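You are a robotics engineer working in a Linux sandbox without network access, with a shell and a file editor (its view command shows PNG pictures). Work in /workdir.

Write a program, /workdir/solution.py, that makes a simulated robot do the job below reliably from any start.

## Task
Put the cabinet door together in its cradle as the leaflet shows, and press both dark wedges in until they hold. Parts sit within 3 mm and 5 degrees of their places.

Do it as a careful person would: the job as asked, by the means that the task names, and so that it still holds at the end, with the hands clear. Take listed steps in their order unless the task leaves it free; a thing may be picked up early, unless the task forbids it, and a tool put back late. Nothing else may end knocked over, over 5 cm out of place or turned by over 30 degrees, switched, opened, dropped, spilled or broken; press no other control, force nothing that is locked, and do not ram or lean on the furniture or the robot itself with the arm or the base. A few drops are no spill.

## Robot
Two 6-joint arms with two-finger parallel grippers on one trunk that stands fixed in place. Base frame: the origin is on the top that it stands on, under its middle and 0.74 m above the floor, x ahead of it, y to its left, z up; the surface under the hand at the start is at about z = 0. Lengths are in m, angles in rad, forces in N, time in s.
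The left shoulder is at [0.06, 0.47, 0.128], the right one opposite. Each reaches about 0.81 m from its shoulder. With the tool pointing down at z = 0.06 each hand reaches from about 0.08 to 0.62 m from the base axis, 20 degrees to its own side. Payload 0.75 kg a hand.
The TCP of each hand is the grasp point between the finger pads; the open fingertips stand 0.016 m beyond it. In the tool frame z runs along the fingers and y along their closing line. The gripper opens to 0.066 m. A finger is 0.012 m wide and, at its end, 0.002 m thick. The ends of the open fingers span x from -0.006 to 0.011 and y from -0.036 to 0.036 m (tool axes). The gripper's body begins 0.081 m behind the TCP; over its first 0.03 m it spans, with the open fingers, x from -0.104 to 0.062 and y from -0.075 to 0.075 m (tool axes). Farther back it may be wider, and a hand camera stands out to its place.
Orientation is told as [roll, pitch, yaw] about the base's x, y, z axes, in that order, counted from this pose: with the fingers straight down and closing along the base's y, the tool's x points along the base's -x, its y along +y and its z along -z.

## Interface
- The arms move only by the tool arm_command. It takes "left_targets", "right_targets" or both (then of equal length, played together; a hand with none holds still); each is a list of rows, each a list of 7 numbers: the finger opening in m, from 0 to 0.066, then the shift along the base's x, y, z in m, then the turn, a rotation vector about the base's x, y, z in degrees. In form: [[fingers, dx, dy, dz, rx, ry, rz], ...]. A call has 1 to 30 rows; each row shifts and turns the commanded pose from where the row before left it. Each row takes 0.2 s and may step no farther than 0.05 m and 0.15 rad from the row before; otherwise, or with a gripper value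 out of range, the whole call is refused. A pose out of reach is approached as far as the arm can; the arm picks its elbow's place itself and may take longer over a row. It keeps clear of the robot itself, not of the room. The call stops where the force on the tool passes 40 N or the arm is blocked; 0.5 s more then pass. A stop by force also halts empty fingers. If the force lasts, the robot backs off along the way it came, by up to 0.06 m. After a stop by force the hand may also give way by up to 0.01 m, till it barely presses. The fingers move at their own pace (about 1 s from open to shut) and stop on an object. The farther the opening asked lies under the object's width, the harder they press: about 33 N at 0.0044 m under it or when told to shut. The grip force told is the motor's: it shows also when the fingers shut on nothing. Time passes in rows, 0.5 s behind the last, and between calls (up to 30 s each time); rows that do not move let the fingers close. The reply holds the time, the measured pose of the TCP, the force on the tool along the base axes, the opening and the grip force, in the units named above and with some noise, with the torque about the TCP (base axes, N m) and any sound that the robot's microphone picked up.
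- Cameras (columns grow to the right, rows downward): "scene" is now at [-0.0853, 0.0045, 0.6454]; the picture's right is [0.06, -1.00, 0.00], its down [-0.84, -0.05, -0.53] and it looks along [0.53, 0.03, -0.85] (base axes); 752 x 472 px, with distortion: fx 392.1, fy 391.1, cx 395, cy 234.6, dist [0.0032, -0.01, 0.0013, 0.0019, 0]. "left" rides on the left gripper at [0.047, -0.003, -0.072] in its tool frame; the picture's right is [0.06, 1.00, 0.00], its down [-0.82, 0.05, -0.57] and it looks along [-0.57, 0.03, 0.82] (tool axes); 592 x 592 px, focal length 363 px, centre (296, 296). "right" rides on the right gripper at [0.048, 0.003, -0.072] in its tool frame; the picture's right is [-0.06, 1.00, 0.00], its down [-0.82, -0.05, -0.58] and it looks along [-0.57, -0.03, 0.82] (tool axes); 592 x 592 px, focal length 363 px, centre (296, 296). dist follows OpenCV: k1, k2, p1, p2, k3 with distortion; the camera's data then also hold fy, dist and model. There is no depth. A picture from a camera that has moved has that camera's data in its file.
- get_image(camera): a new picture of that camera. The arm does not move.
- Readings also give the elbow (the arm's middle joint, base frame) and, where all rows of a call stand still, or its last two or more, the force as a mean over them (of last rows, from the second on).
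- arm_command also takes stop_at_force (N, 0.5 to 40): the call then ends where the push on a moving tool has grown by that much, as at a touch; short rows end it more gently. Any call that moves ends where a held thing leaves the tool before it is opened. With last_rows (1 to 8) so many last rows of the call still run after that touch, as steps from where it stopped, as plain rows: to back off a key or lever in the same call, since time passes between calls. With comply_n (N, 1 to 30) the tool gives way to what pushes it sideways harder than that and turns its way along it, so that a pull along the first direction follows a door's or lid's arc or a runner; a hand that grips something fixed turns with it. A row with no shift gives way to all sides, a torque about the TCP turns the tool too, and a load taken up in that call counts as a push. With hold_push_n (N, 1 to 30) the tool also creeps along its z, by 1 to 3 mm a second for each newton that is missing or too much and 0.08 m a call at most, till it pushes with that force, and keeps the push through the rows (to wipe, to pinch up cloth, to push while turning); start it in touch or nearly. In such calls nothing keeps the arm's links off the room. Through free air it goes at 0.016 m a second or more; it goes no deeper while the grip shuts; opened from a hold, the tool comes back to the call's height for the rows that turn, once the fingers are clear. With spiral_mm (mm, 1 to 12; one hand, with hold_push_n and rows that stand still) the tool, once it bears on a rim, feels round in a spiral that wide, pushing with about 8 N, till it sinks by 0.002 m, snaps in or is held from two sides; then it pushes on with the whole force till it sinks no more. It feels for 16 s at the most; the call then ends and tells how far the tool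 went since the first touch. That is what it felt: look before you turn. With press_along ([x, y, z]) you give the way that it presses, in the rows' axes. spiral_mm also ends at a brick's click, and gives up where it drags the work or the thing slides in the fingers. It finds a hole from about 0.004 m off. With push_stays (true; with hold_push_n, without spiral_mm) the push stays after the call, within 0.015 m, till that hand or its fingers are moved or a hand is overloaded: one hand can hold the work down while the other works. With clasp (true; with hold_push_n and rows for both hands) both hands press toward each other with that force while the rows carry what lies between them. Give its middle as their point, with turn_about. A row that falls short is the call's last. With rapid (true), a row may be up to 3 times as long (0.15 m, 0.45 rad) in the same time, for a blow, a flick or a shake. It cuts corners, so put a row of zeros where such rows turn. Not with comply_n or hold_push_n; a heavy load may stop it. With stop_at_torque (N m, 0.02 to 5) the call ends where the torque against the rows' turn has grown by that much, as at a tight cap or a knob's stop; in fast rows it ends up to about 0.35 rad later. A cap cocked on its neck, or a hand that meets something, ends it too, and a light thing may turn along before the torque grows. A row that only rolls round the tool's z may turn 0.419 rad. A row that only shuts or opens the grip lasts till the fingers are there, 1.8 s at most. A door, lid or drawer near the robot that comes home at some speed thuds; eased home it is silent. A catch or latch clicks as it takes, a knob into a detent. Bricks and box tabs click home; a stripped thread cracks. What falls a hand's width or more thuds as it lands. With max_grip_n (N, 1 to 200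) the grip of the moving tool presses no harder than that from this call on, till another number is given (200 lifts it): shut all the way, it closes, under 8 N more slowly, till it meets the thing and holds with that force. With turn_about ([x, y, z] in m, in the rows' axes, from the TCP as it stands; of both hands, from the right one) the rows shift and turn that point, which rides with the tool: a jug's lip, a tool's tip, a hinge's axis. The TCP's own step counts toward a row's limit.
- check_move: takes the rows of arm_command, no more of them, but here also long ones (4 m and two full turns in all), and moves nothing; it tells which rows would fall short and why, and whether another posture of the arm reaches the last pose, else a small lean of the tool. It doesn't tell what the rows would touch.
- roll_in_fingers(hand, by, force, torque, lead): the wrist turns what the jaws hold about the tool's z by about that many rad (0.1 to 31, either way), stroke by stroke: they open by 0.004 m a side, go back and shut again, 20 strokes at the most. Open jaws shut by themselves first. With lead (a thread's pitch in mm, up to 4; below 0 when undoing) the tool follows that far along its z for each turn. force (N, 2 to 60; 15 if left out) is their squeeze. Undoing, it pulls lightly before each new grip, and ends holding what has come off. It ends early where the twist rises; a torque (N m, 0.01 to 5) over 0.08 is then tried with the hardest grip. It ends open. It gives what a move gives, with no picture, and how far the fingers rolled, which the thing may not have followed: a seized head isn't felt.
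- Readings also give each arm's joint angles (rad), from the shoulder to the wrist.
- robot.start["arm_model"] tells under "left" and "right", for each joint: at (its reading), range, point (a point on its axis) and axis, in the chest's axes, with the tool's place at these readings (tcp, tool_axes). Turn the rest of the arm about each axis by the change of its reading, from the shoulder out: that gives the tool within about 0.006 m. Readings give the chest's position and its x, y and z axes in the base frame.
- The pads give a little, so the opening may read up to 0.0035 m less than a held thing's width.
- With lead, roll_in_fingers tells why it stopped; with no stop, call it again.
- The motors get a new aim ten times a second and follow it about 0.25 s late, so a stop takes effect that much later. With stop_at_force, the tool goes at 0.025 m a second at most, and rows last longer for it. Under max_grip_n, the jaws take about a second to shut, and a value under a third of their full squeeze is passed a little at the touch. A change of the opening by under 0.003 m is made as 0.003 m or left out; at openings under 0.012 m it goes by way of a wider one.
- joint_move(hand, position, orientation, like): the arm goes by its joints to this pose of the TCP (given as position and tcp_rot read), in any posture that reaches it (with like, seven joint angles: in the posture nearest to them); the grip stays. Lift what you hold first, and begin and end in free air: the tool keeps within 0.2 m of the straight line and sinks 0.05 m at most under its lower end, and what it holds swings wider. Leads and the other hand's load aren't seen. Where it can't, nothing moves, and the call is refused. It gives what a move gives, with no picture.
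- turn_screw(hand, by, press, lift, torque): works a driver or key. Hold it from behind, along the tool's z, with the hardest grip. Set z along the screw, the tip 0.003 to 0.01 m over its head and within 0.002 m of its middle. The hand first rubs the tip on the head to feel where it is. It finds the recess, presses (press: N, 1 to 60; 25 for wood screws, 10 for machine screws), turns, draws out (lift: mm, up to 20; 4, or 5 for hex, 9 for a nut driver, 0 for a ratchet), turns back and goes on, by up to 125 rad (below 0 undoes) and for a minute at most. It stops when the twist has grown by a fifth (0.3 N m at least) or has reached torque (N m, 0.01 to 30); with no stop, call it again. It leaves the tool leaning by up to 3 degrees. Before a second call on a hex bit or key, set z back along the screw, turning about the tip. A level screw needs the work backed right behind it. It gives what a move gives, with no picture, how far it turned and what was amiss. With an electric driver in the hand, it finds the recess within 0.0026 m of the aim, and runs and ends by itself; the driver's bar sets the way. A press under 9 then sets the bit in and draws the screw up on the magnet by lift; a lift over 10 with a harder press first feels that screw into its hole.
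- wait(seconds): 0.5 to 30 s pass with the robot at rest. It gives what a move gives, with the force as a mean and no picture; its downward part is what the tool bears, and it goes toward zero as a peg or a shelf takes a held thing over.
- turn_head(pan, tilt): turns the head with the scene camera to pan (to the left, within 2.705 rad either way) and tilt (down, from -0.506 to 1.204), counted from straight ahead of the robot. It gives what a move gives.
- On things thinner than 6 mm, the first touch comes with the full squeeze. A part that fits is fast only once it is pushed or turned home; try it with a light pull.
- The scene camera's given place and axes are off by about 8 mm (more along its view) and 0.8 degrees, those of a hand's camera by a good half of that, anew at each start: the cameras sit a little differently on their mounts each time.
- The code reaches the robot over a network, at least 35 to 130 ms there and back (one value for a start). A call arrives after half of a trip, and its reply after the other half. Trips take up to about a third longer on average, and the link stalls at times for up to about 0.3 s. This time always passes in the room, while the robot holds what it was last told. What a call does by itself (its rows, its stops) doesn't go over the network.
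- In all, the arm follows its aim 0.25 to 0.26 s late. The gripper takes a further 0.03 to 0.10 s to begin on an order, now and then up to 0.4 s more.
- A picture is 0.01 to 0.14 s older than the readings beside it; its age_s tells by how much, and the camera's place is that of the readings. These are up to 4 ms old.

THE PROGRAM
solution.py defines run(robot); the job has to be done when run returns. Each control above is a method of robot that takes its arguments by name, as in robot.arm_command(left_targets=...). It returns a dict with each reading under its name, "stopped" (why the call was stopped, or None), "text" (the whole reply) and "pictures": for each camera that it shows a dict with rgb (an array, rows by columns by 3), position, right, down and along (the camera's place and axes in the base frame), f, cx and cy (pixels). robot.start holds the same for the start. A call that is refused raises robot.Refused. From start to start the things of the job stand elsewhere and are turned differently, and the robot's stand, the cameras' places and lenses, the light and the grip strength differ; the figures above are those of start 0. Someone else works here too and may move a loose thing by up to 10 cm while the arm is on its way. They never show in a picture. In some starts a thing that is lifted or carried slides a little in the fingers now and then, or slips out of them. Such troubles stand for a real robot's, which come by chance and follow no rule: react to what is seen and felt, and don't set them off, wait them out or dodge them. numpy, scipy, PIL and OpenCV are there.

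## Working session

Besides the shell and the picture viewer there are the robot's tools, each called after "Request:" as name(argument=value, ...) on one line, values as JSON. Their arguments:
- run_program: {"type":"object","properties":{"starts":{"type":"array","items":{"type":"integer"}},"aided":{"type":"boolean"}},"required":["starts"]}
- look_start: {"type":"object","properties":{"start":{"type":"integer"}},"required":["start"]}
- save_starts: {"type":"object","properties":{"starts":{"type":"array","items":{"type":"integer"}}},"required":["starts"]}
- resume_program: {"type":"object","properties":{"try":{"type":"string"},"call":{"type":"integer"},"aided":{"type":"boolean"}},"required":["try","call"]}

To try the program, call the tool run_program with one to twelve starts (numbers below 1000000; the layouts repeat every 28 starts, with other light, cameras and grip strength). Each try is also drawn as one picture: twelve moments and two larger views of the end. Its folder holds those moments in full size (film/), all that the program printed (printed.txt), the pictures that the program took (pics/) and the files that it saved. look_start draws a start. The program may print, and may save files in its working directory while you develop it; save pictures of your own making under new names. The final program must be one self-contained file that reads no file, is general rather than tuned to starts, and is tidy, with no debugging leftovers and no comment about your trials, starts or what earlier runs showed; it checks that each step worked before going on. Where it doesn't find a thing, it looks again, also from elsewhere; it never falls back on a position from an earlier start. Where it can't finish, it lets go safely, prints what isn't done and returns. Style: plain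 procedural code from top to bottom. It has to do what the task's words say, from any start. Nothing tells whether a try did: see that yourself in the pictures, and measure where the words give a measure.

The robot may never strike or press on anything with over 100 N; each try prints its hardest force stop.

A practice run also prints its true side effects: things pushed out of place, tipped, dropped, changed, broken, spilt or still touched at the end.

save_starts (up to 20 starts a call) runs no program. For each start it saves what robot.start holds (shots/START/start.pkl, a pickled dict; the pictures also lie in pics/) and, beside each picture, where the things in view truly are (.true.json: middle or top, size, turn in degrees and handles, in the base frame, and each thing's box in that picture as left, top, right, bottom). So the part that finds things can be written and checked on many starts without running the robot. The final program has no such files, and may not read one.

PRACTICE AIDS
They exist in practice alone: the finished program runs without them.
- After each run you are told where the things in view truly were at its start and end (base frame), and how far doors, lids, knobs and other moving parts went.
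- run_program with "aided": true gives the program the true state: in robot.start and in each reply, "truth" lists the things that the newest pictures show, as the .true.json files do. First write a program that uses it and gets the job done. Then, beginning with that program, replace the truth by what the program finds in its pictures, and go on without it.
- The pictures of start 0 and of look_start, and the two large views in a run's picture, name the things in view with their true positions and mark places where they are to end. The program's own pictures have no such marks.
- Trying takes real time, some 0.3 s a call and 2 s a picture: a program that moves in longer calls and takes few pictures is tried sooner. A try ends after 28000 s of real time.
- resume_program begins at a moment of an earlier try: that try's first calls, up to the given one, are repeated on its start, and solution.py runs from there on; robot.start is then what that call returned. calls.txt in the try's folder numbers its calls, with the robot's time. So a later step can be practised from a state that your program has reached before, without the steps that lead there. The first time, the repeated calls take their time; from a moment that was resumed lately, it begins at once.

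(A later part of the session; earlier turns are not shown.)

```bash
cd /workdir; cat src/g_find.py; cat dev/z_debug.py
```

```text
# ---------------------------------------------------------------- finding the work

ABOVE_ALL, ABOVE_PARTS = 0.27, 0.12         # how high the hands keep while things are not yet found
LOOSE = {"leaflet": "leaflet", "upper stile": "upper stile", "rail 1": "rail", "rail 2": "rail", "rail 3": "rail"}


def lens_of(view):
    return {key: view[key] for key in ("focus", "centre", "size")}


def begin(robot):
    job = {"robot": robot, "rng": np.random.default_rng(0), "things": {}, "arms": {}, "floor": ABOVE_ALL,
           "snaps": 0, "scene": None, "table": {camera: [] for camera in ("scene", *HANDS)},
           "scene lens": lens_of(view_of(robot.start["pictures"]["scene"]))}
    for hand in HANDS:
        view = view_of(robot.start["pictures"][hand])
        arm = {"hand": hand, "errors": NO_ERRORS, "doubt": np.diag(ERROR_SPREAD ** 2), "sightings": [],
               "opening": OPEN, "held": None, "lens": lens_of(view), "failed": []}
        read_arm(arm, robot.start)
        arm["mount"] = inverse(tool_of(arm)) @ view["pose"]
        arm["lead"] = sag(arm, arm["joints"])
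        arm["aim"] = arm["joints"] + arm["lead"]
        job["arms"][hand] = arm
    return job


def jig_things(frame):
    """The cradle at this pose, with its racks and what stands in them."""
    things = {name: {"kind": name, "pose": frame @ shift(*offset), "state": "fixed"} for name, offset in JIG.items()}
    for name, (rack, offset) in STOCK.items():
        things[name] = {"kind": name.split()[0], "pose": things[rack]["pose"] @ shift(*offset), "state": "loose"}
    return things


def find_jig(job):
    """Takes the arms out of the way and finds the cradle and its racks with the scene camera."""
    for arm in job["arms"].values():
        bend = max(0.9 - arm["joints"][2], 0)
        if arm["joints"][1] > PARKED[1]:
            swing(job, arm, arm["joints"] + [0, -0.3 - 0.55 * bend, bend, 0, -0.45 * bend, 0])
    for arm in job["arms"].values():
        park(job, arm)
    for pan, tilt in ((0, 1.0), (0.1, 0.92), (-0.1, 1.08), (0, 0.96)):
        call(job, "turn_head", pan=pan, tilt=tilt)
        view, = pictures(job, "scene")
        fits = []
        for kind in ("cradle", "racks"):
            for frame, _ in likely_poses([view], SHAPES[kind], [], True, 3, job["rng"]):
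                bodies = bodies_of({"things": jig_things(frame)})
                camera = view["pose"]
                for doubt in (spread_of(0.012, 0.025), spread_of(0.004, 0.008)):
                    found = fit_camera(view, bodies[:len(JIG)], bodies[len(JIG):], camera, doubt, job["rng"])
                    camera = found["pose"]
                for _ in range(4 if found["support"] > 0.6 else 0):
                    doubt = np.linalg.inv(found["weight"] / 20 + np.linalg.inv(spread_of(0.01, 0.02)))
                    found = fit_camera(view, bodies[:len(JIG)], bodies[len(JIG):], found["pose"], doubt, job["rng"])
                fits.append((found["support"] * (found["count"] > 150), inverse(frame) @ found["pose"]))
        support, camera = max(fits, key=lambda fit: fit[0], default=(0, None))
        if support > 0.6:
            told = view["pose"] @ inverse(camera)
            job["jig"] = pose(about(2, np.arctan2(told[1, 0], told[0, 0])), (told[0, 3], told[1, 3], 0))
            job["scene"] = job["jig"] @ camera, spread_of(0.001, 0.002)
            job["things"] = jig_things(job["jig"])
            job["things"].update({name: {"kind": kind, "state": "lost"} for name, kind in LOOSE.items()})
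            for thing in job["things"].values():
                thing.update(misses=0, moves=0, tries=0, pushes=0, puts=0, fast=False, tumbled=False)
            return True
    raise RuntimeError("the cradle can't be found")


def jig_points(job):
    """Points on the tops of the cradle and the racks."""
    tops = []
    for name in JIG:
        points = skin_of(job["things"][name])[:10]
        tops.append(np.c_[points[:, :2], np.full(10, SHAPES[name]["high"][2] + 0.001)])
    return np.vstack(tops)


def survey(job):
    """Calibrates each arm from a number of viewpoints, then finds the loose things in those pictures."""
    views = pictures(job, "scene")
    for arm in job["arms"].values():
        def news(view, joints):
            slope = camera_model(arm, joints)[1]
            unsure = np.linalg.solve(spread_of(0.001, 0.003), slope @ arm["doubt"] @ slope.T)
            return 0.08 * np.linalg.slogdet(np.eye(6) + unsure)[1]

        for attempt in range(14):
            if len(arm["sightings"]) < 6 or attempt < 2:
                views += look_at(job, arm, jig_points(job), (0.36, 0.55), news)
        park(job, arm)
        if len(arm["sightings"]) < 6:
            raise RuntimeError(f"the {arm['hand']} hand's camera doesn't make out the cradle")
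    search(job, [view for view in views if view.get("fitted")])
    return True


def in_slot(thing):
    """Whether the part stands in the slot that it was meant for."""
    if "seat" not in thing:
        return False
    change = difference(inverse(thing["seat"]) @ thing["pose"], pose())
    return (length(change[:2]) < 0.006 and -0.004 < change[2] < FITS[thing["kind"]]["rims"][0] - 0.002
            and length(change[3:]) < 0.25)


def recall(job, name, views):
    """Looks for a lost thing in the slot that it was meant for and where it last stood. Gives True if it is there."""
    thing = job["things"][name]
    shape, others = SHAPES[thing["kind"]], bodies_of(job, name)
    guesses = [thing["pose"]] if "pose" in thing else []
    if "seat" in thing and any(np.allclose(seat, thing["seat"]) for seat in seats_for(job, thing["kind"])):
        guesses = [thing["seat"] @ shift(z=height) for height in (0, *FITS[thing["kind"]]["rims"])] + guesses
    for guess in guesses:
        chosen = clearest([view for view in views if view.get("fitted")], (shape, guess), others, 3)
        found = {"pose": guess, "support": 0}
        for doubt in (spread_of(0.004, 0.03), spread_of(0.001, 0.01)) if chosen else ():
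            found = fit_body(chosen, shape, others, found["pose"], doubt, job["rng"])
        if found["support"] > 0.6:
            thing["pose"] = found["pose"]
            thing["state"] = "placed" if in_slot(thing) else "loose"
            return True
    return False


def search(job, views):
    """Looks round, from more and more places, until all lost things are found."""
    rng = job["rng"]
    spots = np.c_[rng.uniform(TABLE_AREA[0] + 0.1, TABLE_AREA[1] - 0.08, (60, 2)), np.full(60, 0.01)]
    for attempt in range(14):
        hint = None
        for name, thing in job["things"].items():
            if thing["state"] != "lost" or recall(job, name, views):
                continue
            kind = LOOSE.get(name, thing["kind"])
            shape, card = SHAPES[kind], kind == "leaflet"
            found = find(views, shape, bodies_of(job), rng, card)
            support, score = (found["support"], found["score"]) if found else (0, 0)
            if support < (0.3 if card else 0.55) or support + score < (0.7 if card else 1.38):
                hint = found and apply(found["pose"], shape["skin"][:40])
                break
            thing.update(kind=kind, pose=found["pose"], state="loose", misses=0)
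            thing["tumbled"] |= found["pose"][2, 2] < 0.9
        else:
            job["floor"] = 0.0
            return
        job["floor"] = ABOVE_ALL if card else ABOVE_PARTS
        if hint is None or attempt % 3 == 2:
            seen = sum(showing(view, spots, bodies_of(job)) for view in views) + rng.random(len(spots))
            hint = spots[seen.argmin()] + rng.normal(size=(30, 3)) * [0.05, 0.05, 0]
        arm = job["arms"]["left" if hint[:, 1].mean() + rng.normal() * 0.1 > 0 else "right"]
        views = views + look_at(job, arm, hint, (0.22, 0.45), new_angle(views, hint.mean(0)))
        park(job, arm)
    raise RuntimeError(f"the {thing['kind']} can't be found")


def new_angle(views, point):
    """A liking for viewpoints from which the point has not been seen yet."""
    ways = np.array([unit(view["pose"][:3, 3] - point) for view in views])
    return lambda view, joints: min(np.linalg.norm(ways - unit(view["pose"][:3, 3] - point), axis=1).min(), 0.8)


def lose(job, name):
    job["things"][name]["state"] = "lost"
    raise RuntimeError(f"the {job['things'][name]['kind']} is not where it was")


def check_loose(job):
    """Sees with the scene camera whether the things still are where they were. If not, finds them and gives True."""
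    for arm in job["arms"].values():
        park(job, arm)
    view, = pictures(job, "scene")
    for name, thing in job["things"].items():
        if thing["state"] in ("loose", "placed") and thing["kind"] != "wedge":
            points = apply(thing["pose"], SHAPES[thing["kind"]]["skin"])
            points = points[showing(view, points, bodies_of(job, name))]
            bare = off_colour(view, colours_at(view, project(view, points)[0]), TABLE) <= 0
            if len(points) > 30 and bare.mean() > 0.3:
                thing["state"] = "lost"
    lost = [thing for thing in job["things"].values() if thing["state"] == "lost"]
    if lost:
        search(job, [view] + look_round(job, lost[0]))
    return bool(lost)


def look_round(job, thing):
    """A picture from each hand of the place round a lost thing."""
    job["floor"] = ABOVE_ALL if thing["kind"] == "leaflet" else ABOVE_PARTS
    around = thing["pose"][:3, 3] * [1, 1, 0] + job["rng"].normal(size=(40, 3)) * [0.08, 0.08, 0]
    if thing["kind"] == "wedge":
        around[::2] = skin_of(thing)[::2]
    views = []
    for arm in job["arms"].values():
        views += look_at(job, arm, around, (0.25, 0.45), lambda view, joints: 0)
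        park(job, arm)
    return views



# ================= debug layer =================
import pickle,time,traceback,sys,warnings
np.set_printoptions(precision=2,suppress=True,linewidth=220)
LOG=open('log.txt','w');DB={'n':0,'clock':0,'depth':0,'views':[],'calls':[],'job':None,'t0':time.time(),'truth':None}
def log(*a): print('%4d %6.1f'%(DB['n'],DB['clock']),' '*DB['depth'],*a,file=LOG,flush=True)
def mm(d): return '[%s|%s]'%(' '.join('%.1f'%x for x in d[:3]*1000),' '.join('%.1f'%x for x in np.degrees(d[3:])))
class Wrap:
    def __init__(s,r): s.r=r;s.start=r.start;s.Refused=r.Refused
    def __getattr__(s,k):
        def f(**a):
            DB['n']+=1
            try: rep=getattr(s.r,k)(**a)
            except s.Refused as e: DB['n']-=1;log('REFUSED',k,str(e)[:200]);raise
            DB['clock']=rep.get('clock',DB['clock'])
            if rep.get('truth'): DB['truth']=rep['truth']
            if k!='get_image':
                DB['calls'].append((DB['n'],k,a,{x:y for x,y in rep.items() if x not in('pictures','text','truth')},{h:(m['aim'].copy(),m['lead'].copy()) for h,m in DB['job']['arms'].items()} if DB['job'] else None))
                if rep['stopped']: log('STOPPED',k,rep['stopped'])
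                t=[l for l in rep['text'].split('\n') if any(w in l.lower() for w in ('sound','heard','click','thud','short'))]
                if t: log('TEXT',' '.join(t)[:200])
            return rep
        return f
def traced(name,show=lambda *a,**k:'',after=None,check=False):
    f=globals()[name]
    def g(*a,**k):
        if check: checkpoint(name)
        log(name,show(*a,**k));DB['depth']+=1
        try:
            r=f(*a,**k)
            if after: log('->',after(r,*a,**k))
            return r
        except RuntimeError as e: raise
        finally: DB['depth']-=1
    globals()[name]=g
def checkpoint(name):
    job=DB['job'];pickle.dump({k:v for k,v in job.items() if k!='robot'},open('ck_%04d.pkl'%DB['n'],'wb'));dump()
def dump(): pickle.dump({'views':DB['views'],'calls':DB['calls']},open('log.pkl','wb'))
NAME={id(s):k for k,s in SHAPES.items()}
_fit_camera,_snap,_fit_body,_begin,_run=fit_camera,snap,fit_body,begin,run
def fit_camera(view,fixed,others,start,doubt,rng):
    r=_fit_camera(view,fixed,others,start,doubt,rng);DB['cam']='s%.2f n%d %s'%(r['support'],r['count'],mm(difference(r['pose'],start)));return r
def snap(job,camera):
    DB['cam']='';v=_snap(job,camera);v['n']=DB['n'];log('snap',camera,DB['cam'],'' if v.get('fitted') else 'UNFIT')
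    DB['views'].append({**{k:x for k,x in v.items() if k not in('image','robot')},'camera':camera,'robot':[(NAME[id(s)],T) for s,T in v['robot']],'things':{k:dict(t) for k,t in job['things'].items()}});return v
def fit_body(views,shape,others,start,doubt,rng):
    r=_fit_body(views,shape,others,start,doubt,rng);DB.setdefault('fits',[]).append((views[0].get('n'),r['support'],r['worth'],r['count']));return r
_refit=refit
def refit(job,name,groups,doubt):
    DB['fits']=[];t=job['things'][name];b=t['pose'];r=_refit(job,name,groups,doubt);views=sum(groups,[])
    log('refit',name,r,' '.join('%d:s%.2f w%.2f n%d'%max([f for f in DB['fits'] if f[0]==g[0]['n']],key=lambda f:f[1]+f[2]) for g in groups if g),'moved',mm(difference(t['pose'],b)),('seat '+mm(difference(inverse(t['seat'])@t['pose'],pose()))) if 'seat' in t else t['pose'][:3,3]*1000)
    for v in DB['views'][-4:]:
        if v['n'] in [u['n'] for u in views]: v['things'][name]=dict(t)
    return r
def begin(robot):
    if RESUME:
        job=pickle.load(open(RESUME,'rb'));job.setdefault('snaps',0);[a.setdefault('failed',[]) for a in job['arms'].values()];[t.setdefault(k,0) for t in job['things'].values() for k in('tries','misses','moves','pushes','puts','fast','tumbled')];job['robot']=robot;DB['n']=int(RESUME[-8:-4])
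        globals().update(find_jig=lambda j:True,survey=lambda j:True)
    else: job=_begin(robot)
    DB['job']=job;return job
def desc(g): return 'cl%s ap%s pin%s'%('xyz'[np.abs(g[:3,1]).argmax()],np.round(g[:3,2],1),np.round(apply(g,PINCH)*1000).astype(int))
traced('find_jig',after=lambda r,job:job['jig'][:2,3]*1000);traced('survey',after=lambda r,job:[a['errors']*1000 for a in job['arms'].values()])
traced('find',lambda v,s,*a:NAME[id(s)],lambda r,*a:r and 'score %.2f s%.2f w%.2f n%d %s'%(r['score'],r['support'],r['worth'],r['count'],r['pose'][:3,3]*1000))
traced('take_one',lambda job,n,**k:n);traced('deliver');traced('set_down')
traced('pick',lambda job,n,p:'%s %s %s cost %.1f'%(n,p['arm']['hand'],desc(p['grasp']),p['cost']))
traced('hand_over',lambda job,g,p:'to %s %s'%(p['arm']['hand'],desc(p['grasp'])))
traced('close_on',after=lambda r,job,n,p:'width %.4f'%p['arm']['width'])
traced('put',lambda job,a,p:'%s %s seat %s cost %.1f'%(a['held'],a['hand'],p['seat'][:3,3]*1000,p['cost']))
traced('push_home',lambda job,n:n);traced('lower');traced('check_placed')
traced('groove_contrast',after=lambda r,*a:r)
traced('settle',after=lambda r,*a,**k:'%.1f'%(r*1000))
_steer,_press=steer,press
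def steer(job,arm,goal,*a,**k):
    b=difference(goal,tool_of(arm));_steer(job,arm,goal,*a,**k);log('steer',arm['hand'][0],mm(b),'miss',mm(difference(tool_of(arm),goal)),'F',arm['force'].round(0))
_edge=edge_toward
def edge_toward(job,arm,goal,pts,*a):
    e=lambda:((apply(tool_of(arm),pts)-apply(goal,pts))*1000).round(1).tolist();b=e();r=_edge(job,arm,goal,pts,*a)
    if r: log('edge',b,'->',e(),'F',arm['force'].round(0))
    return r
traced('wiggle',lambda j,a,t,h,r:'%.1f'%(h*1000),lambda r,j,a,t,*x:height_of(t)*1000)
def press(job,arm,p,f):
    b=tool_of(arm);_press(job,arm,p,f);log('press [%.0f]'%f,'moved',mm(difference(tool_of(arm),b)),'F',arm['force'].round(0),'off',((apply(tool_of(arm),FINGERTIP)-apply(p,FINGERTIP))*1000).round(1))
_build=build_door
class Done(Exception): pass
def build_door(job):
    checkpoint('fit')
    if STOP_AFTER and seated(job['things'][STOP_AFTER]): raise Done
    try: return _build(job)
    except RuntimeError as e:
        DB['troubles']=DB.get('troubles',0)+1;log('TROUBLE',e)
        if DB['troubles']>TROUBLES: print('stop:',e);raise Done
        raise
def truth_near(T):
    t=min(DB['truth'] or [],key=lambda t:length(t['centre']-T[:3,3]),default=None)
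    return t and 'truth %s %s tilt %.0f yaw %.0f'%(t['name'],np.round((t['centre']-T[:3,3])*1000,1),t['tilt'],t['yaw'])
traced('find',lambda *a:'',lambda r,*a:r and truth_near(r['pose']))
traced('feel_down',after=lambda r,job,arm,*a:apply(tool_of(arm),FINGERTIP)*1000)
traced('recall',lambda job,n,v:n,lambda r,job,n,v:r and job['things'][n]['state'])
traced('drag',lambda job,n:n);traced('scoop',lambda job,n,p:'%s %s %s cost %.1f open %.3f'%(n,p['arm']['hand'],desc(p['grasp']),p['cost'],p['opening']),lambda r,job,n,p:p['arm']['width'])
def drop_now(job):
    arm=[a for a in job['arms'].values() if a['held']][0];log('TEST DROP');arm['opening']=.066
    try: send(job,arm,[arm['aim']])
    except RuntimeError: pass
    n=arm['held']
    if n: arm['held']=None;job['things'][n].update(state='lost',tumbled=True)
    raise RuntimeError('test drop')
_pick=pick
def pick(job,name,plan):
    _pick(job,name,plan)
    if name in DROP:
        d=DROP.pop(name);arm=plan['arm']
        steer(job,arm,shift(z=d[2])@tool_of(arm));steer(job,arm,shift(*d[:2])@tool_of(arm)@turn(x=d[3]));drop_now(job)
def run(robot):
    try: _run(Wrap(robot))
    except Done: pass
    except Exception: traceback.print_exc(file=LOG);print(traceback.format_exc()[-600:])
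    checkpoint('end');log('end');print('calls',DB['n'],'clock %.0f real %.0f cpu %.0f'%(DB['clock'],time.time()-DB['t0'],time.process_time()))
```

```bash
cd /workdir; cat src/h_carry.py
```

```text
# ---------------------------------------------------------------- choosing holds

HOVER = 0.012           # above the height at which a part begins to enter
HAND_OVER = 1.2         # its cost against that of awkward holds
HOPELESS = 6.0          # the cost of a hold that is hardly worth trying

# Per kind: its leading points; the heights above its seat at which they pass a rim, at which it is checked
# and at which it is let go; how far it is lifted at first; how far from its middle and how hard it is pushed home.
FITS = {"rail": {"tips": [(0, 0, -RAIL_END)], "rims": (0.044, 0.035),
                 "check": 0.0, "release": 0.0, "lift": 0.065, "push": (0, 15)},
        "panel": {"tips": [(0, -0.06, -0.068), (0, 0.06, -0.068)], "rims": (0.173, 0.129, 0.009),
                  "check": 0.02, "release": 0.02, "lift": 0.065, "push": (0.015, 15)},
        "upper stile": {"tips": [(0, -PITCH, -0.0225), (0, PITCH, -0.0225)], "rims": (0.044, 0.035, 0.008),
                        "check": 0.0, "release": 0.0, "lift": 0.065, "push": (0.1, 20)},
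        "wedge": {"tips": [(0, 0, -WEDGE_END)], "rims": (0.0305,),
                  "check": 0.018, "release": 0.01, "lift": 0.042, "push": (0, 30)}}
FITS["end rail"] = FITS["middle rail"] = FITS["rail"]


def lift_for(thing):
    return np.array([0, 0, FITS[thing["kind"]]["lift"]])


def seats_for(job, kind):
    """The poses in the door that are still free for this kind of part."""
    ends = [shift(y=-PITCH, z=RAIL_HEIGHT), turn(z=np.pi) @ shift(y=-PITCH, z=RAIL_HEIGHT)]
    wedge = shift(y=0.1685, z=DOOR_TOP - 0.0065)
    seats = {"rail": ends + [shift(z=RAIL_HEIGHT)], "end rail": ends, "middle rail": [shift(z=RAIL_HEIGHT)],
             "panel": [shift(y=side * PITCH / 2, z=PANEL_HEIGHT) for side in (1, -1)],
             "upper stile": [shift(z=UPPER_HEIGHT)], "wedge": [wedge, turn(z=np.pi) @ wedge]}[kind]
    taken = [thing["seat"][:3, 3] for thing in job["things"].values() if thing["state"] == "placed"]
    return [seat for seat in (job["jig"] @ seat for seat in seats)
            if all(length(seat[:3, 3] - place) > 0.01 for place in taken)]


def cheapest(plans):
    return min(plans, key=lambda plan: plan["cost"], default=None)


def shunned(arm, tools):
    """A cost for tool poses that are like those in which this arm has failed."""
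    unlike = [((tools - failed)[:, :3] ** 2).sum(1) @ [2, 2, 2, 1500] for failed in arm["failed"]]
    return 0.8 * np.exp(-np.reshape(unlike, (len(unlike), len(tools)))).sum(0)


def holds(arm, tools, widths, way, bodies):
    """Those of the tool poses that the arm can come in to and can carry from along way.

    Gives their numbers, their postures (backed off, at the part, half way, at the end of the way) and costs.
    """
    chains = np.stack([tools @ shift(z=-BACK_OFF), tools, shift(*way / 2) @ tools, shift(*way) @ tools], 1)
    index, joints, cost = reachable(arm, chains)
    room = np.full(len(index), ROOM)
    for stage in (1, 0, 2, 3):
        for width in np.unique(widths):
            alive = (room > 0.001) & (widths[index] == width)
            if alive.any():
                room[alive] = np.minimum(room[alive], room_for(arm, joints[alive, stage], bodies, width + 0.01))
    kept = room > 0.001
    return index[kept], joints[kept], (cost + shunned(arm, tools[index]) + 90 * np.maximum(0.008 - room, 0))[kept]


def seat_holds(job, arm, name, seat, tools, widths):
    """Like holds, for putting the part into this seat; the tool poses are given in the seat's frame."""
    fit = FITS[job["things"][name]["kind"]]
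    return holds(arm, seat @ shift(z=fit["release"]) @ tools, widths,
                 seat[:3, 2] * (fit["rims"][0] + HOVER - fit["release"]), bodies_of(job, name))


def good_grasps(job, arm, name):
    """The grasps with which this arm could put the part into a free seat, with their widths and costs."""
    kind = job["things"][name]["kind"]
    tools, widths, costs = GRASPS[kind]
    good = []
    for seat in seats_for(job, kind):
        index, _, cost = seat_holds(job, arm, name, seat, tools, widths)
        good += [(flip @ tools[index], widths[index], costs[index] + cost) for flip in SYMMETRIES[kind]]
    return [np.concatenate(part) for part in zip(*good)]


def some_of(costs, count, rng):
    """Numbers of the cheapest and of some others."""
    order = np.argsort(costs)
    return np.r_[order[:count // 3], rng.permutation(order[count // 3:])[:count - count // 3]].astype(int)


def partners(grasps, tool, width, count, rng):
    """Those of the grasps with which a second hand can take the part from this hold."""
    index = np.nonzero(grasps[0][:, :3, 2] @ tool[:3, 2] < 0.4)[0]
    index = index[some_of(grasps[2][index], count, rng)]
    tools, widths, costs = (part[index] for part in grasps)
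    apart = np.zeros(len(index))
    for each in np.unique(widths):
        apart[widths == each] = hands_apart(tools[widths == each], each, tool, width)
    kept = apart > 0.002
    return tools[kept], widths[kept], (costs + 60 * np.maximum(0.012 - apart, 0))[kept]


def plan_pick(job, name, onward=True, hands=HANDS):
    """The cheapest way to pick the part up, counting the hand-overs on its way into the door, or None."""
    thing, rng = job["things"][name], job["rng"]
    good = {hand: good_grasps(job, arm, name) if onward else GRASPS[thing["kind"]] for hand, arm in job["arms"].items()}
    plans = []
    for hand in hands:
        arm = job["arms"][hand]
        for direct, (tools, widths, costs) in ((True, good[hand]), (False, GRASPS[thing["kind"]])):
            index, joints, cost = holds(arm, thing["pose"] @ tools, widths, lift_for(thing), bodies_of(job, name))
            cost = cost + costs[index] + rng.uniform(0, 0.05, len(index))
            for k in some_of(cost, 3 if direct else 60, rng):
                total = cost[k] + (0 if direct else HAND_OVER)
                if total > min((plan["cost"] for plan in plans), default=np.inf):
                    continue
                if not direct:
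                    after = partners(good[OTHER[hand]], tools[index[k]], widths[index[k]], 200, rng)[2]
                    total += after.min(initial=3 * HAND_OVER)
                plans.append({"cost": total, "arm": arm, "grasp": tools[index[k]], "width": widths[index[k]],
                              "joints": joints[k]})
    return cheapest(plans)


def midair(job, arm, count):
    """Poses for the held part out in the open, with the arm's postures there and backed off, and their costs."""
    frames = np.tile(np.eye(4), (count, 1, 1))
    frames[:, :3, :3] = Rotation.from_quat(job["rng"].normal(size=(count, 4))).as_matrix()
    frames[:, :3, 3] = job["rng"].uniform((0.12, -0.15, 0.26), (0.4, 0.15, 0.44), (count, 3))
    tools = frames @ inverse(arm["grip"])
    index, joints, cost = reachable(arm, np.stack([tools, tools @ shift(z=-BACK_OFF)], 1))
    return frames[index], joints, cost + 0.15 * np.abs(joints[:, 0] - arm["joints"]) @ LEVERS


def plan_hand_over(job, giver, grasps):
    """Where the other hand can take the held part with one of these grasps, or None."""
    taker, rng = job["arms"][OTHER[giver["hand"]]], job["rng"]
    tools, widths, costs = partners(grasps, inverse(giver["grip"]), giver["width"], 600, rng)
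    if not len(tools):
        return None
    costs = costs + shunned(taker, tools)
    frames, joints, cost = midair(job, giver, 12000)
    grasp = np.argsort(costs)[(rng.random(len(frames)) ** 2 * len(tools)).astype(int)]
    takes = frames @ tools[grasp]
    index, other_joints, other_cost = reachable(taker, np.stack([takes @ shift(z=-BACK_OFF), takes], 1))
    bodies, load = bodies_of(job, giver["held"]), load_of(job, giver)
    for k in np.argsort(cost[index] + other_cost + costs[grasp[index]])[:150]:
        giving, taking = joints[index[k]], other_joints[k]
        if (room_for(giver, giving, bodies + arm_bodies(taker, taking[1])[3:], OPEN, load).min() > ROOM
                and room_for(taker, taking, bodies + arm_bodies(giver, giving[0])[3:], OPEN).min() > ROOM):
            return {"giving": giving[0], "joints": taking, "grasp": tools[grasp[index[k]]],
                    "width": widths[grasp[index[k]]], "arm": taker}
    return None


# ---------------------------------------------------------------- taking parts

def widest(arm, joints, width, bodies):
    """An opening that leaves room both round a part of this width and to the bodies."""
    openings = np.minimum(width + np.array([0.024, 0.018, 0.014, 0.01]), OPEN)
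    rooms = [min(room_for(arm, joints, bodies, opening).min(), (opening - width) / 2) for opening in openings]
    return openings[int(np.argmax(np.round(rooms, 3)))]


def back_off(job, arm):
    steer(job, arm, tool_of(arm) @ shift(z=-BACK_OFF))


def close_on(job, name, plan):
    """Goes in from the backed-off pose and shuts the fingers on the part; backs off again if that fails."""
    arm, opening = plan["arm"], plan["arm"]["opening"]
    goal = job["things"][name]["pose"] @ plan["grasp"]
    settle(job, arm, goal @ shift(z=-0.03), tries=1)
    for back in (0.02, 0.01, 0):
        steer(job, arm, goal @ shift(z=-back))
        if length(difference(goal @ shift(z=-back), tool_of(arm))[:3]) > 0.006:
            break
    else:
        if settle(job, arm, goal, tries=3) < 0.004:
            set_fingers(job, arm, 0)
            call(job, "wait", seconds=0.5)
            if -0.0045 < arm["width"] - plan["width"] < 0.003 and arm["width"] > 0.003:
                return
            set_fingers(job, arm, opening)
    back_off(job, arm)
    raise RuntimeError(f"the fingers did not get hold of the {job['things'][name]['kind']}")


def check_unmoved(thing, before, grasp, leeway=1):
    change = difference(thing["pose"] @ grasp, before @ grasp) / leeway
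    if length(change[:3]) > 0.01 or length(change[3:]) > 0.15:
        raise RuntimeError(f"the {thing['kind']} has shifted")


def pick(job, name, plan):
    arm, thing = plan["arm"], job["things"][name]
    thing["misses"] += 1
    arm["failed"].append(thing["pose"] @ plan["grasp"])
    set_fingers(job, arm, widest(arm, plan["joints"][:2], plan["width"], bodies_of(job, name)))
    travel(job, arm, plan["joints"][0])
    before = thing["pose"]
    if refit(job, name, singly(job, "scene", arm["hand"]), spread_of(0.002, 0.015)) < 1:
        lose(job, name)
    check_unmoved(thing, before, plan["grasp"])
    close_on(job, name, plan)
    arm.update(held=name, grip=inverse(plan["grasp"]))
    arm["failed"].pop()
    thing.update(state="held", misses=0, tries=0)
    steer(job, arm, shift(*lift_for(thing)) @ tool_of(arm))
    measure_held(job, arm, *singly(job, "scene", arm["hand"]))


def hand_over(job, giver, plan):
    taker, name = plan["arm"], giver["held"]
    park(job, taker)
    travel(job, giver, plan["giving"])
    set_fingers(job, taker, plan["width"] + 0.016)
    planned = job["things"][name]["pose"]
    measure_held(job, giver, *singly(job, giver["hand"], "scene"))
    check_unmoved(job["things"][name], planned, plan["grasp"])
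    travel(job, taker, plan["joints"][0])
    measure_held(job, giver, *singly(job, taker["hand"]))
    taker["failed"].append(plan["grasp"])
    close_on(job, name, plan)
    taker["failed"].pop()
    giver["held"] = None
    taker.update(held=name, grip=inverse(plan["grasp"]))
    set_fingers(job, giver, giver["width"] + 0.012)
    back_off(job, giver)
    measure_held(job, taker, *singly(job, "scene", taker["hand"]))
    park(job, giver)


def door_to_come(job, kind):
    """The parts that will stand in the cradle by the time that this kind of part is wanted."""
    kinds = ("rail", "panel") if kind == "upper stile" else ("rail",)
    return [(SHAPES[each], seat) for each in kinds for seat in seats_for(job, each)]


def room_round(job, name, frames, margin):
    """For each of these poses of a part, its distance from the other things and the door to come, less the margin."""
    thing = job["things"][name]
    rim = load_balls(SHAPES[thing["kind"]], pose())
    bodies = bodies_of(job, name) + door_to_come(job, thing["kind"]) + POLE + list(map(base_of, job["arms"].values()))
    return gaps_to(bodies, placed_balls(frames[:, :3, :3], frames[:, :3, 3], rim), rim[:, 3] + margin)


def prospect(job, name, frame):
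    """What it would cost to take the part on to the door from this pose."""
    moved = {**job, "things": {**job["things"], name: {**job["things"][name], "pose": frame}}}
    plan = plan_pick(moved, name) or plan_scoop(moved, name)
    return min(plan["cost"], HOPELESS) if plan else HOPELESS


def set_down(job, arm):
    """Lays the held part on a free spot of the table, where it can be taken again beside the growing door.

    Where the hold allows no pose in which the part would rest, it is let go as low as can be.
    """
    name, rng, count = arm["held"], job["rng"], 12000
    thing = job["things"][name]
    shape = SHAPES[thing["kind"]]
    rests = np.array([pose()] if thing["kind"] == "upper stile" else
                     [turn(*way * np.pi / 2) for way in np.vstack([np.eye(3)[:2], -np.eye(3)[:2]])])
    frames = rests[rng.integers(len(rests), size=count)]
    tilted = rng.random(count) < 0.4
    tilts = Rotation.from_rotvec(rng.normal(size=(count, 3)) * 0.4 * tilted[:, None]).as_matrix()
    frames[:, :3, :3] = about(2, rng.uniform(-np.pi, np.pi, count)) @ tilts @ frames[:, :3, :3]
    frames[:, :2, 3] = rng.uniform((0.05, -0.3), (0.55, 0.4), (count, 2))
    drop = rng.choice([0, 0, 0, 0, 0.004, 0.008, 0.014, 0.025], count)
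    frames[:, 2, 3] = drop - (frames[:, 2, :3] @ np.vstack(shape["solids"]).T).min(1)
    room = room_round(job, name, frames, 0.012)
    frames, tilted, drop, room = (part[room > 0] for part in (frames, tilted, drop, room))
    index, joints, cost = holds(arm, frames @ inverse(arm["grip"]), np.full(len(frames), arm["width"] + 0.01),
                                lift_for(thing), bodies_of(job, name) + door_to_come(job, thing["kind"]))
    if not len(index):
        raise RuntimeError(f"there is no free spot for the {thing['kind']}")
    cost = (cost - 30 * room[index] + 0.5 * np.abs(joints[:, 1] - arm["joints"]) @ LEVERS
            + tilted[index] * (8 + 50 * frames[index, 2, 3]) + 700 * drop[index])
    best = min(some_of(cost, 12 if thing["kind"] == "wedge" else 6, rng),
               key=lambda k: 0.5 * cost[k] + prospect(job, name, frames[index[k]]))
    frame, joints, falls = frames[index[best]], joints[best], tilted[index[best]] or drop[index[best]] > 0
    park(job, job["arms"][OTHER[arm["hand"]]])
    travel(job, arm, joints[-1])
    settle(job, arm, shift(z=0.008) @ frame @ inverse(arm["grip"]), tries=1)
    steer(job, arm, shift(z=-0.003) @ frame @ inverse(arm["grip"]))
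    arm["held"] = None
    thing.update(state="loose", pose=frame, moves=thing["moves"] + 1, tumbled=thing["tumbled"] or falls)
    set_fingers(job, arm, widest(arm, joints[:2], arm["width"], bodies_of(job, name)))
    back_off(job, arm)
    if falls or refit(job, name, singly(job, arm["hand"], "scene"), spread_of(0.002, 0.015)) < 1:
        lose(job, name)


# ---------------------------------------------------------------- telling which way round a part is

def read_taper(job, name):
    """Looks closely at a fallen wedge, at one face after another, to tell its head from its tip."""
    thing = job["things"][name]
    guesses = thing["pose"] @ np.array([turn(x=flip) @ turn(z=roll) for flip in (0, np.pi) for roll in (0, np.pi / 2)])
    place, merits, views = thing["pose"][:3, 3], np.zeros(4), []
    for attempt in range(5):
        def facing(view, joints):
            return 2 * abs(unit(view["pose"][:3, 3] - place) @ thing["pose"][:3, attempt % 2])

        for hand in sorted(HANDS, key=lambda hand: length(SHOULDER[hand] - place)):
            park(job, job["arms"][OTHER[hand]])
            seen = look_at(job, job["arms"][hand], skin_of(thing), (0.13, 0.2 + 0.04 * attempt), facing, [name])
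            if seen:
                break
        views += seen
        for k, frame in enumerate(guesses if seen else ()):
            for doubt in (spread_of(0.003, 0.06), spread_of(0.001, 0.03)):
                found = fit_body(seen, SHAPES["wedge"], bodies_of(job, name), frame, doubt, job["rng"])
                frame = found["pose"]
            merits[k] += found["support"] + found["worth"]
        if len(views) > 1 and np.diff(np.sort(merits))[-1] > 0.15:
            break
    thing.update(pose=guesses[merits.argmax()], tumbled=False)
    if refit(job, name, [views], spread_of(0.002, 0.05)) < 1:
        lose(job, name)


def edge_points(kind, side):
    """Rows of points across one edge of a rail or stile: its two rims, and between them where a groove would be."""
    runs = np.linspace(-0.052, 0.052, 21)
    if kind == "upper stile":
        runs = np.sign(runs + 0.001) * (0.025 + 2 * np.abs(runs))
    points = np.array([[(x, side * 0.0225, run) for x in (-0.007, -0.0025, 0, 0.0025, 0.007)] for run in runs])
    return points[..., [0, 2, 1]] if kind == "upper stile" else points


def show_edge(job, arm, points):
    """Turns this edge of the held part to the scene camera, and gives the picture."""
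    frames, joints, cost = midair(job, arm, 12000)
    sights = np.einsum("nij,ni->nj", frames[:, :3, :3], job["scene"][0][:3, 3] - frames[:, :3, 3])
    far = np.linalg.norm(sights, axis=1)
    sights /= far[:, None]
    facing = sights @ unit(points.mean((0, 1)))
    cost = cost + 4 * far + 3 * np.abs(np.abs(sights[:, 0]) - 0.45) + 9 * np.maximum(0.6 - facing, 0)
    best = np.argsort(cost)[:250]
    best = best[room_for(arm, joints[best, 0], obstacles_for(job, arm), arm["width"], load_of(job, arm)) > ROOM]
    if not len(best):
        raise RuntimeError("the part can't be turned to the camera")
    for k in best:
        view = {**job["scene lens"], "pose": job["scene"][0], "robot": arm_bodies(arm, joints[k, 0])}
        shown = showing(view, apply(frames[k], points).reshape(-1, 3), []).reshape(-1, 5).all(1)
        cost[k] += 10 * max(0.55 - shown.mean(), 0)
    travel(job, arm, joints[best[cost[best].argmin()], 0])
    views = pictures(job, "scene")
    measure_held(job, arm, views)
    return views[0]


def groove_contrast(job, name, view, points):
    """How much the middle of this edge differs in brightness from its rims."""
    points = apply(job["things"][name]["pose"], points.reshape(-1, 3))
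    shown = showing(view, points, bodies_of(job, name)).reshape(-1, 5).all(1)
    light = np.log(colours_at(view, project(view, points)[0]).mean(1) + 4).reshape(-1, 5)[shown]
    if len(light) < 5:
        return None
    light = np.median(light - light[:, [0, 4]].mean(1, keepdims=True), 0)
    return np.abs(light[1:4]).max() - abs(light[0])


def read_grooves(job, arm):
    """Finds out which edges of the held part have a groove: that tells the rails apart, and a stile's underside."""
    name = arm["held"]
    thing, grooved = job["things"][name], {}
    for side in (1, -1):
        points = edge_points(thing["kind"], side)
        for _ in range(4):
            contrast = groove_contrast(job, name, show_edge(job, arm, points), points)
            if contrast is not None and not 0.12 < contrast < 0.3:
                grooved[side] = contrast >= 0.3
                break
    stile, both = thing["kind"] == "upper stile", all(grooved.values())
    kind = "upper stile" if stile else "middle rail" if both else "end rail"
    if len(grooved) < 2 or not any(grooved.values()) or (stile and both) or not seats_for(job, kind):
        raise RuntimeError(f"the {thing['kind']}'s grooves can't be made out")
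    if not grooved[-1 if stile else 1]:
        arm["grip"] = arm["grip"] @ (turn(y=np.pi) if stile else turn(z=np.pi))
    thing.update(kind=kind, pose=tool_of(arm) @ arm["grip"], tumbled=False)


# ---------------------------------------------------------------- working with the fingertips

def touches(job, name, spot, way):
    """The ways to set the shut fingertips on this spot of a part, down its z, and to move them along way."""
    tools = spot @ np.array([turn(x=np.pi) @ turn(z=roll) @ turn(y=lean) @ shift(*-FINGERTIP)
                             for roll in np.radians(np.arange(0, 360, 15)) for lean in (0, 0.2, -0.2, 0.4, -0.4)])
    plans = []
    for hand, arm in job["arms"].items():
        index, joints, cost = holds(arm, tools, np.zeros(len(tools)), way, bodies_of(job, name))
        cost = cost + 4 * (1 + tools[index, :3, 2] @ spot[:3, 2]) + length(SHOULDER[hand] - spot[:3, 3])
        plans += [{"cost": cost[k], "arm": arm, "tool": inverse(spot) @ tools[index[k]], "joints": joints[k], "way": way}
                  for k in range(len(index))]
    return plans


def feel_down(job, arm, touch, deepest):
    """Lowers the fingertips in short steps, from just above this tool pose, until they bear on something."""
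    settle(job, arm, shift(z=0.005) @ touch, [FINGERTIP], (1, 1, 0.3))
    for _ in range(12):
        before = apply(tool_of(arm), FINGERTIP)[2]
        sunk = apply(touch, FINGERTIP)[2] - before
        steer(job, arm, shift(z=-sunk - 0.005) @ touch)
        if before - apply(tool_of(arm), FINGERTIP)[2] < 0.001 or sunk > deepest:
            return


def drag(job, name):
    """Draws a lying part along the table with the fingertips, toward more room for the hands."""
    thing = job["things"][name]
    thing["moves"] += 1
    place, shape = thing["pose"][:3, 3], SHAPES[thing["kind"]]
    aside = shape["high"] * (shape["high"] == shape["high"].max()) * job["rng"].uniform(-0.7, 0.7) * (thing["moves"] > 2)
    above = apply(thing["pose"], aside) + [0, 0, 1]
    hull = solid_of([np.vstack(shape["solids"])], WOOD)
    spot = shift(*above - [0, 0, cast([(hull, thing["pose"])], above, np.array([[0, 0, -1.0]]))[0][0]])
    ways = np.array([(far * np.cos(angle), far * np.sin(angle), 0)
                     for angle in np.arange(16) * np.pi / 8 for far in (0.04, 0.09, 0.15)])
    room = np.array([room_round(job, name, np.array([shift(*way * share) @ thing["pose"] for way in ways]),
                                0.02 * (share == 1)) for share in np.linspace(0, 1, 7)])
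    costs = (-60 * room[-1] + 4 * np.linalg.norm((place + ways - job["jig"][:3, 3]) * [1, 0.6, 0], axis=1)
             + job["rng"].uniform(0, 0.3 * thing["moves"], len(ways)))
    free = (room[1:-1].min(0) > np.minimum(room[0], 0.005) - 0.002) & (room[-1] > -0.02) & on_table(place + ways, 0.08)
    plans = []
    for k in np.argsort(costs):
        plan = free[k] and len(plans) < 14 and cheapest(touches(job, name, spot, ways[k]))
        if plan:
            cost = plan["cost"] + 0.5 * costs[k] + prospect(job, name, shift(*ways[k]) @ thing["pose"])
            plans.append({**plan, "cost": cost})
    if not plans:
        raise RuntimeError(f"the {thing['kind']} lies where the fingers can't take it")
    plan = cheapest(plans)
    arm, touch = plan["arm"], spot @ plan["tool"]
    set_fingers(job, arm, 0)
    travel(job, arm, plan["joints"][0])
    try:
        feel_down(job, arm, touch, 0.006)
        steer(job, arm, shift(*plan["way"]) @ shift(z=-0.003) @ tool_of(arm))
    finally:
        thing["pose"] = shift(*plan["way"]) @ thing["pose"]
        steer(job, arm, shift(z=BACK_OFF) @ tool_of(arm))
    park(job, arm)
    thing.update(state="lost", misses=0)


def plan_scoop(job, name):
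    """How to get one finger under the rim of a fallen panel, which is too wide for the jaws; or None."""
    if job["things"][name]["kind"] != "panel":
        return None
    frame = job["things"][name]["pose"]
    up = np.array([np.copysign(1, frame[2, 0]), 0, 0])
    options = []
    for inward, half in (((0, 0, 1), 0.068), ((0, 0, -1), 0.068), ((0, 1, 0), 0.0605), ((0, -1, 0), 0.0605)):
        for roll, pitch, depth, opening in itertools.product(
                (1, -1), np.radians((0, 10, 20, 29, 33)), (0.008, 0.014, 0.025, 0.045), (0.035, OPEN)):
            rim = pose(np.array([np.cross(roll * up, inward), roll * up, inward]).T, -half * np.array(inward))
            grasp = rim @ shift(*[0, 0, depth] - FINGERTIP)
            under = rim @ turn(x=roll * pitch) @ shift(*[0, roll * (opening / 2 - 0.0006), depth] - FINGERTIP)
            outside = shift(*np.multiply(inward, -depth - 0.015)) @ under
            raised = under @ shift(y=roll * max(2 * half * np.sin(pitch) - opening / 2, 0))
            chain = frame @ np.array([shift(*0.035 * up) @ outside, outside, under, raised])
            options.append({"tools": np.array([*chain, shift(z=0.065) @ chain[-1]]), "opening": opening, "grasp": grasp,
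                            "cost": pitch - 40 * depth + 0.5 * abs(inward[1])})
    plans = []
    for arm in job["arms"].values():
        for index, joints, cost in zip(*reachable(arm, np.array([option["tools"] for option in options]))):
            option = options[index]
            room = room_for(arm, joints, bodies_of(job, name), option["opening"], floor=-0.003).min()
            if room > 0.002:
                cost += option["cost"] + shunned(arm, option["tools"][2:3])[0]
                plans.append({**option, "arm": arm, "joints": joints, "cost": cost})
    return cheapest(plans)


def scoop(job, name, plan):
    """Slides the lower finger under the panel's rim, tips the panel up with it and shuts the jaws."""
    arm, thing = plan["arm"], job["things"][name]
    thing["misses"] += 1
    arm["failed"].append(plan["tools"][2])
    set_fingers(job, arm, plan["opening"])
    travel(job, arm, plan["joints"][0])
    before = thing["pose"]
    if refit(job, name, singly(job, "scene", arm["hand"]), spread_of(0.002, 0.015)) < 1:
        lose(job, name)
    check_unmoved(thing, before, plan["grasp"])
    above, outside, under, raised, lifted = thing["pose"] @ inverse(before) @ plan["tools"]
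    if min(apply(outside, FINGERTIP + [0, side * plan["opening"] / 2, 0])[2] for side in (1, -1)) < 0.007:
        feel_down(job, arm, outside, 0.008)
        under, raised = shift(z=tool_of(arm)[2, 3] - outside[2, 3] - 0.001) @ np.array([under, raised])
    else:
        settle(job, arm, outside)
    steer(job, arm, under)
    steer(job, arm, under @ shift(z=0.002))
    steer(job, arm, raised)
    set_fingers(job, arm, 0)
    call(job, "wait", seconds=0.5)
    if arm["width"] < 0.004:
        set_fingers(job, arm, plan["opening"])
        back_off(job, arm)
        lose(job, name)
    arm["failed"].pop()
    arm.update(held=name, grip=inverse(plan["grasp"]))
    thing.update(state="held", misses=0, tries=0)
    steer(job, arm, lifted)
    measure_held(job, arm, *singly(job, arm["hand"], "scene"))
```

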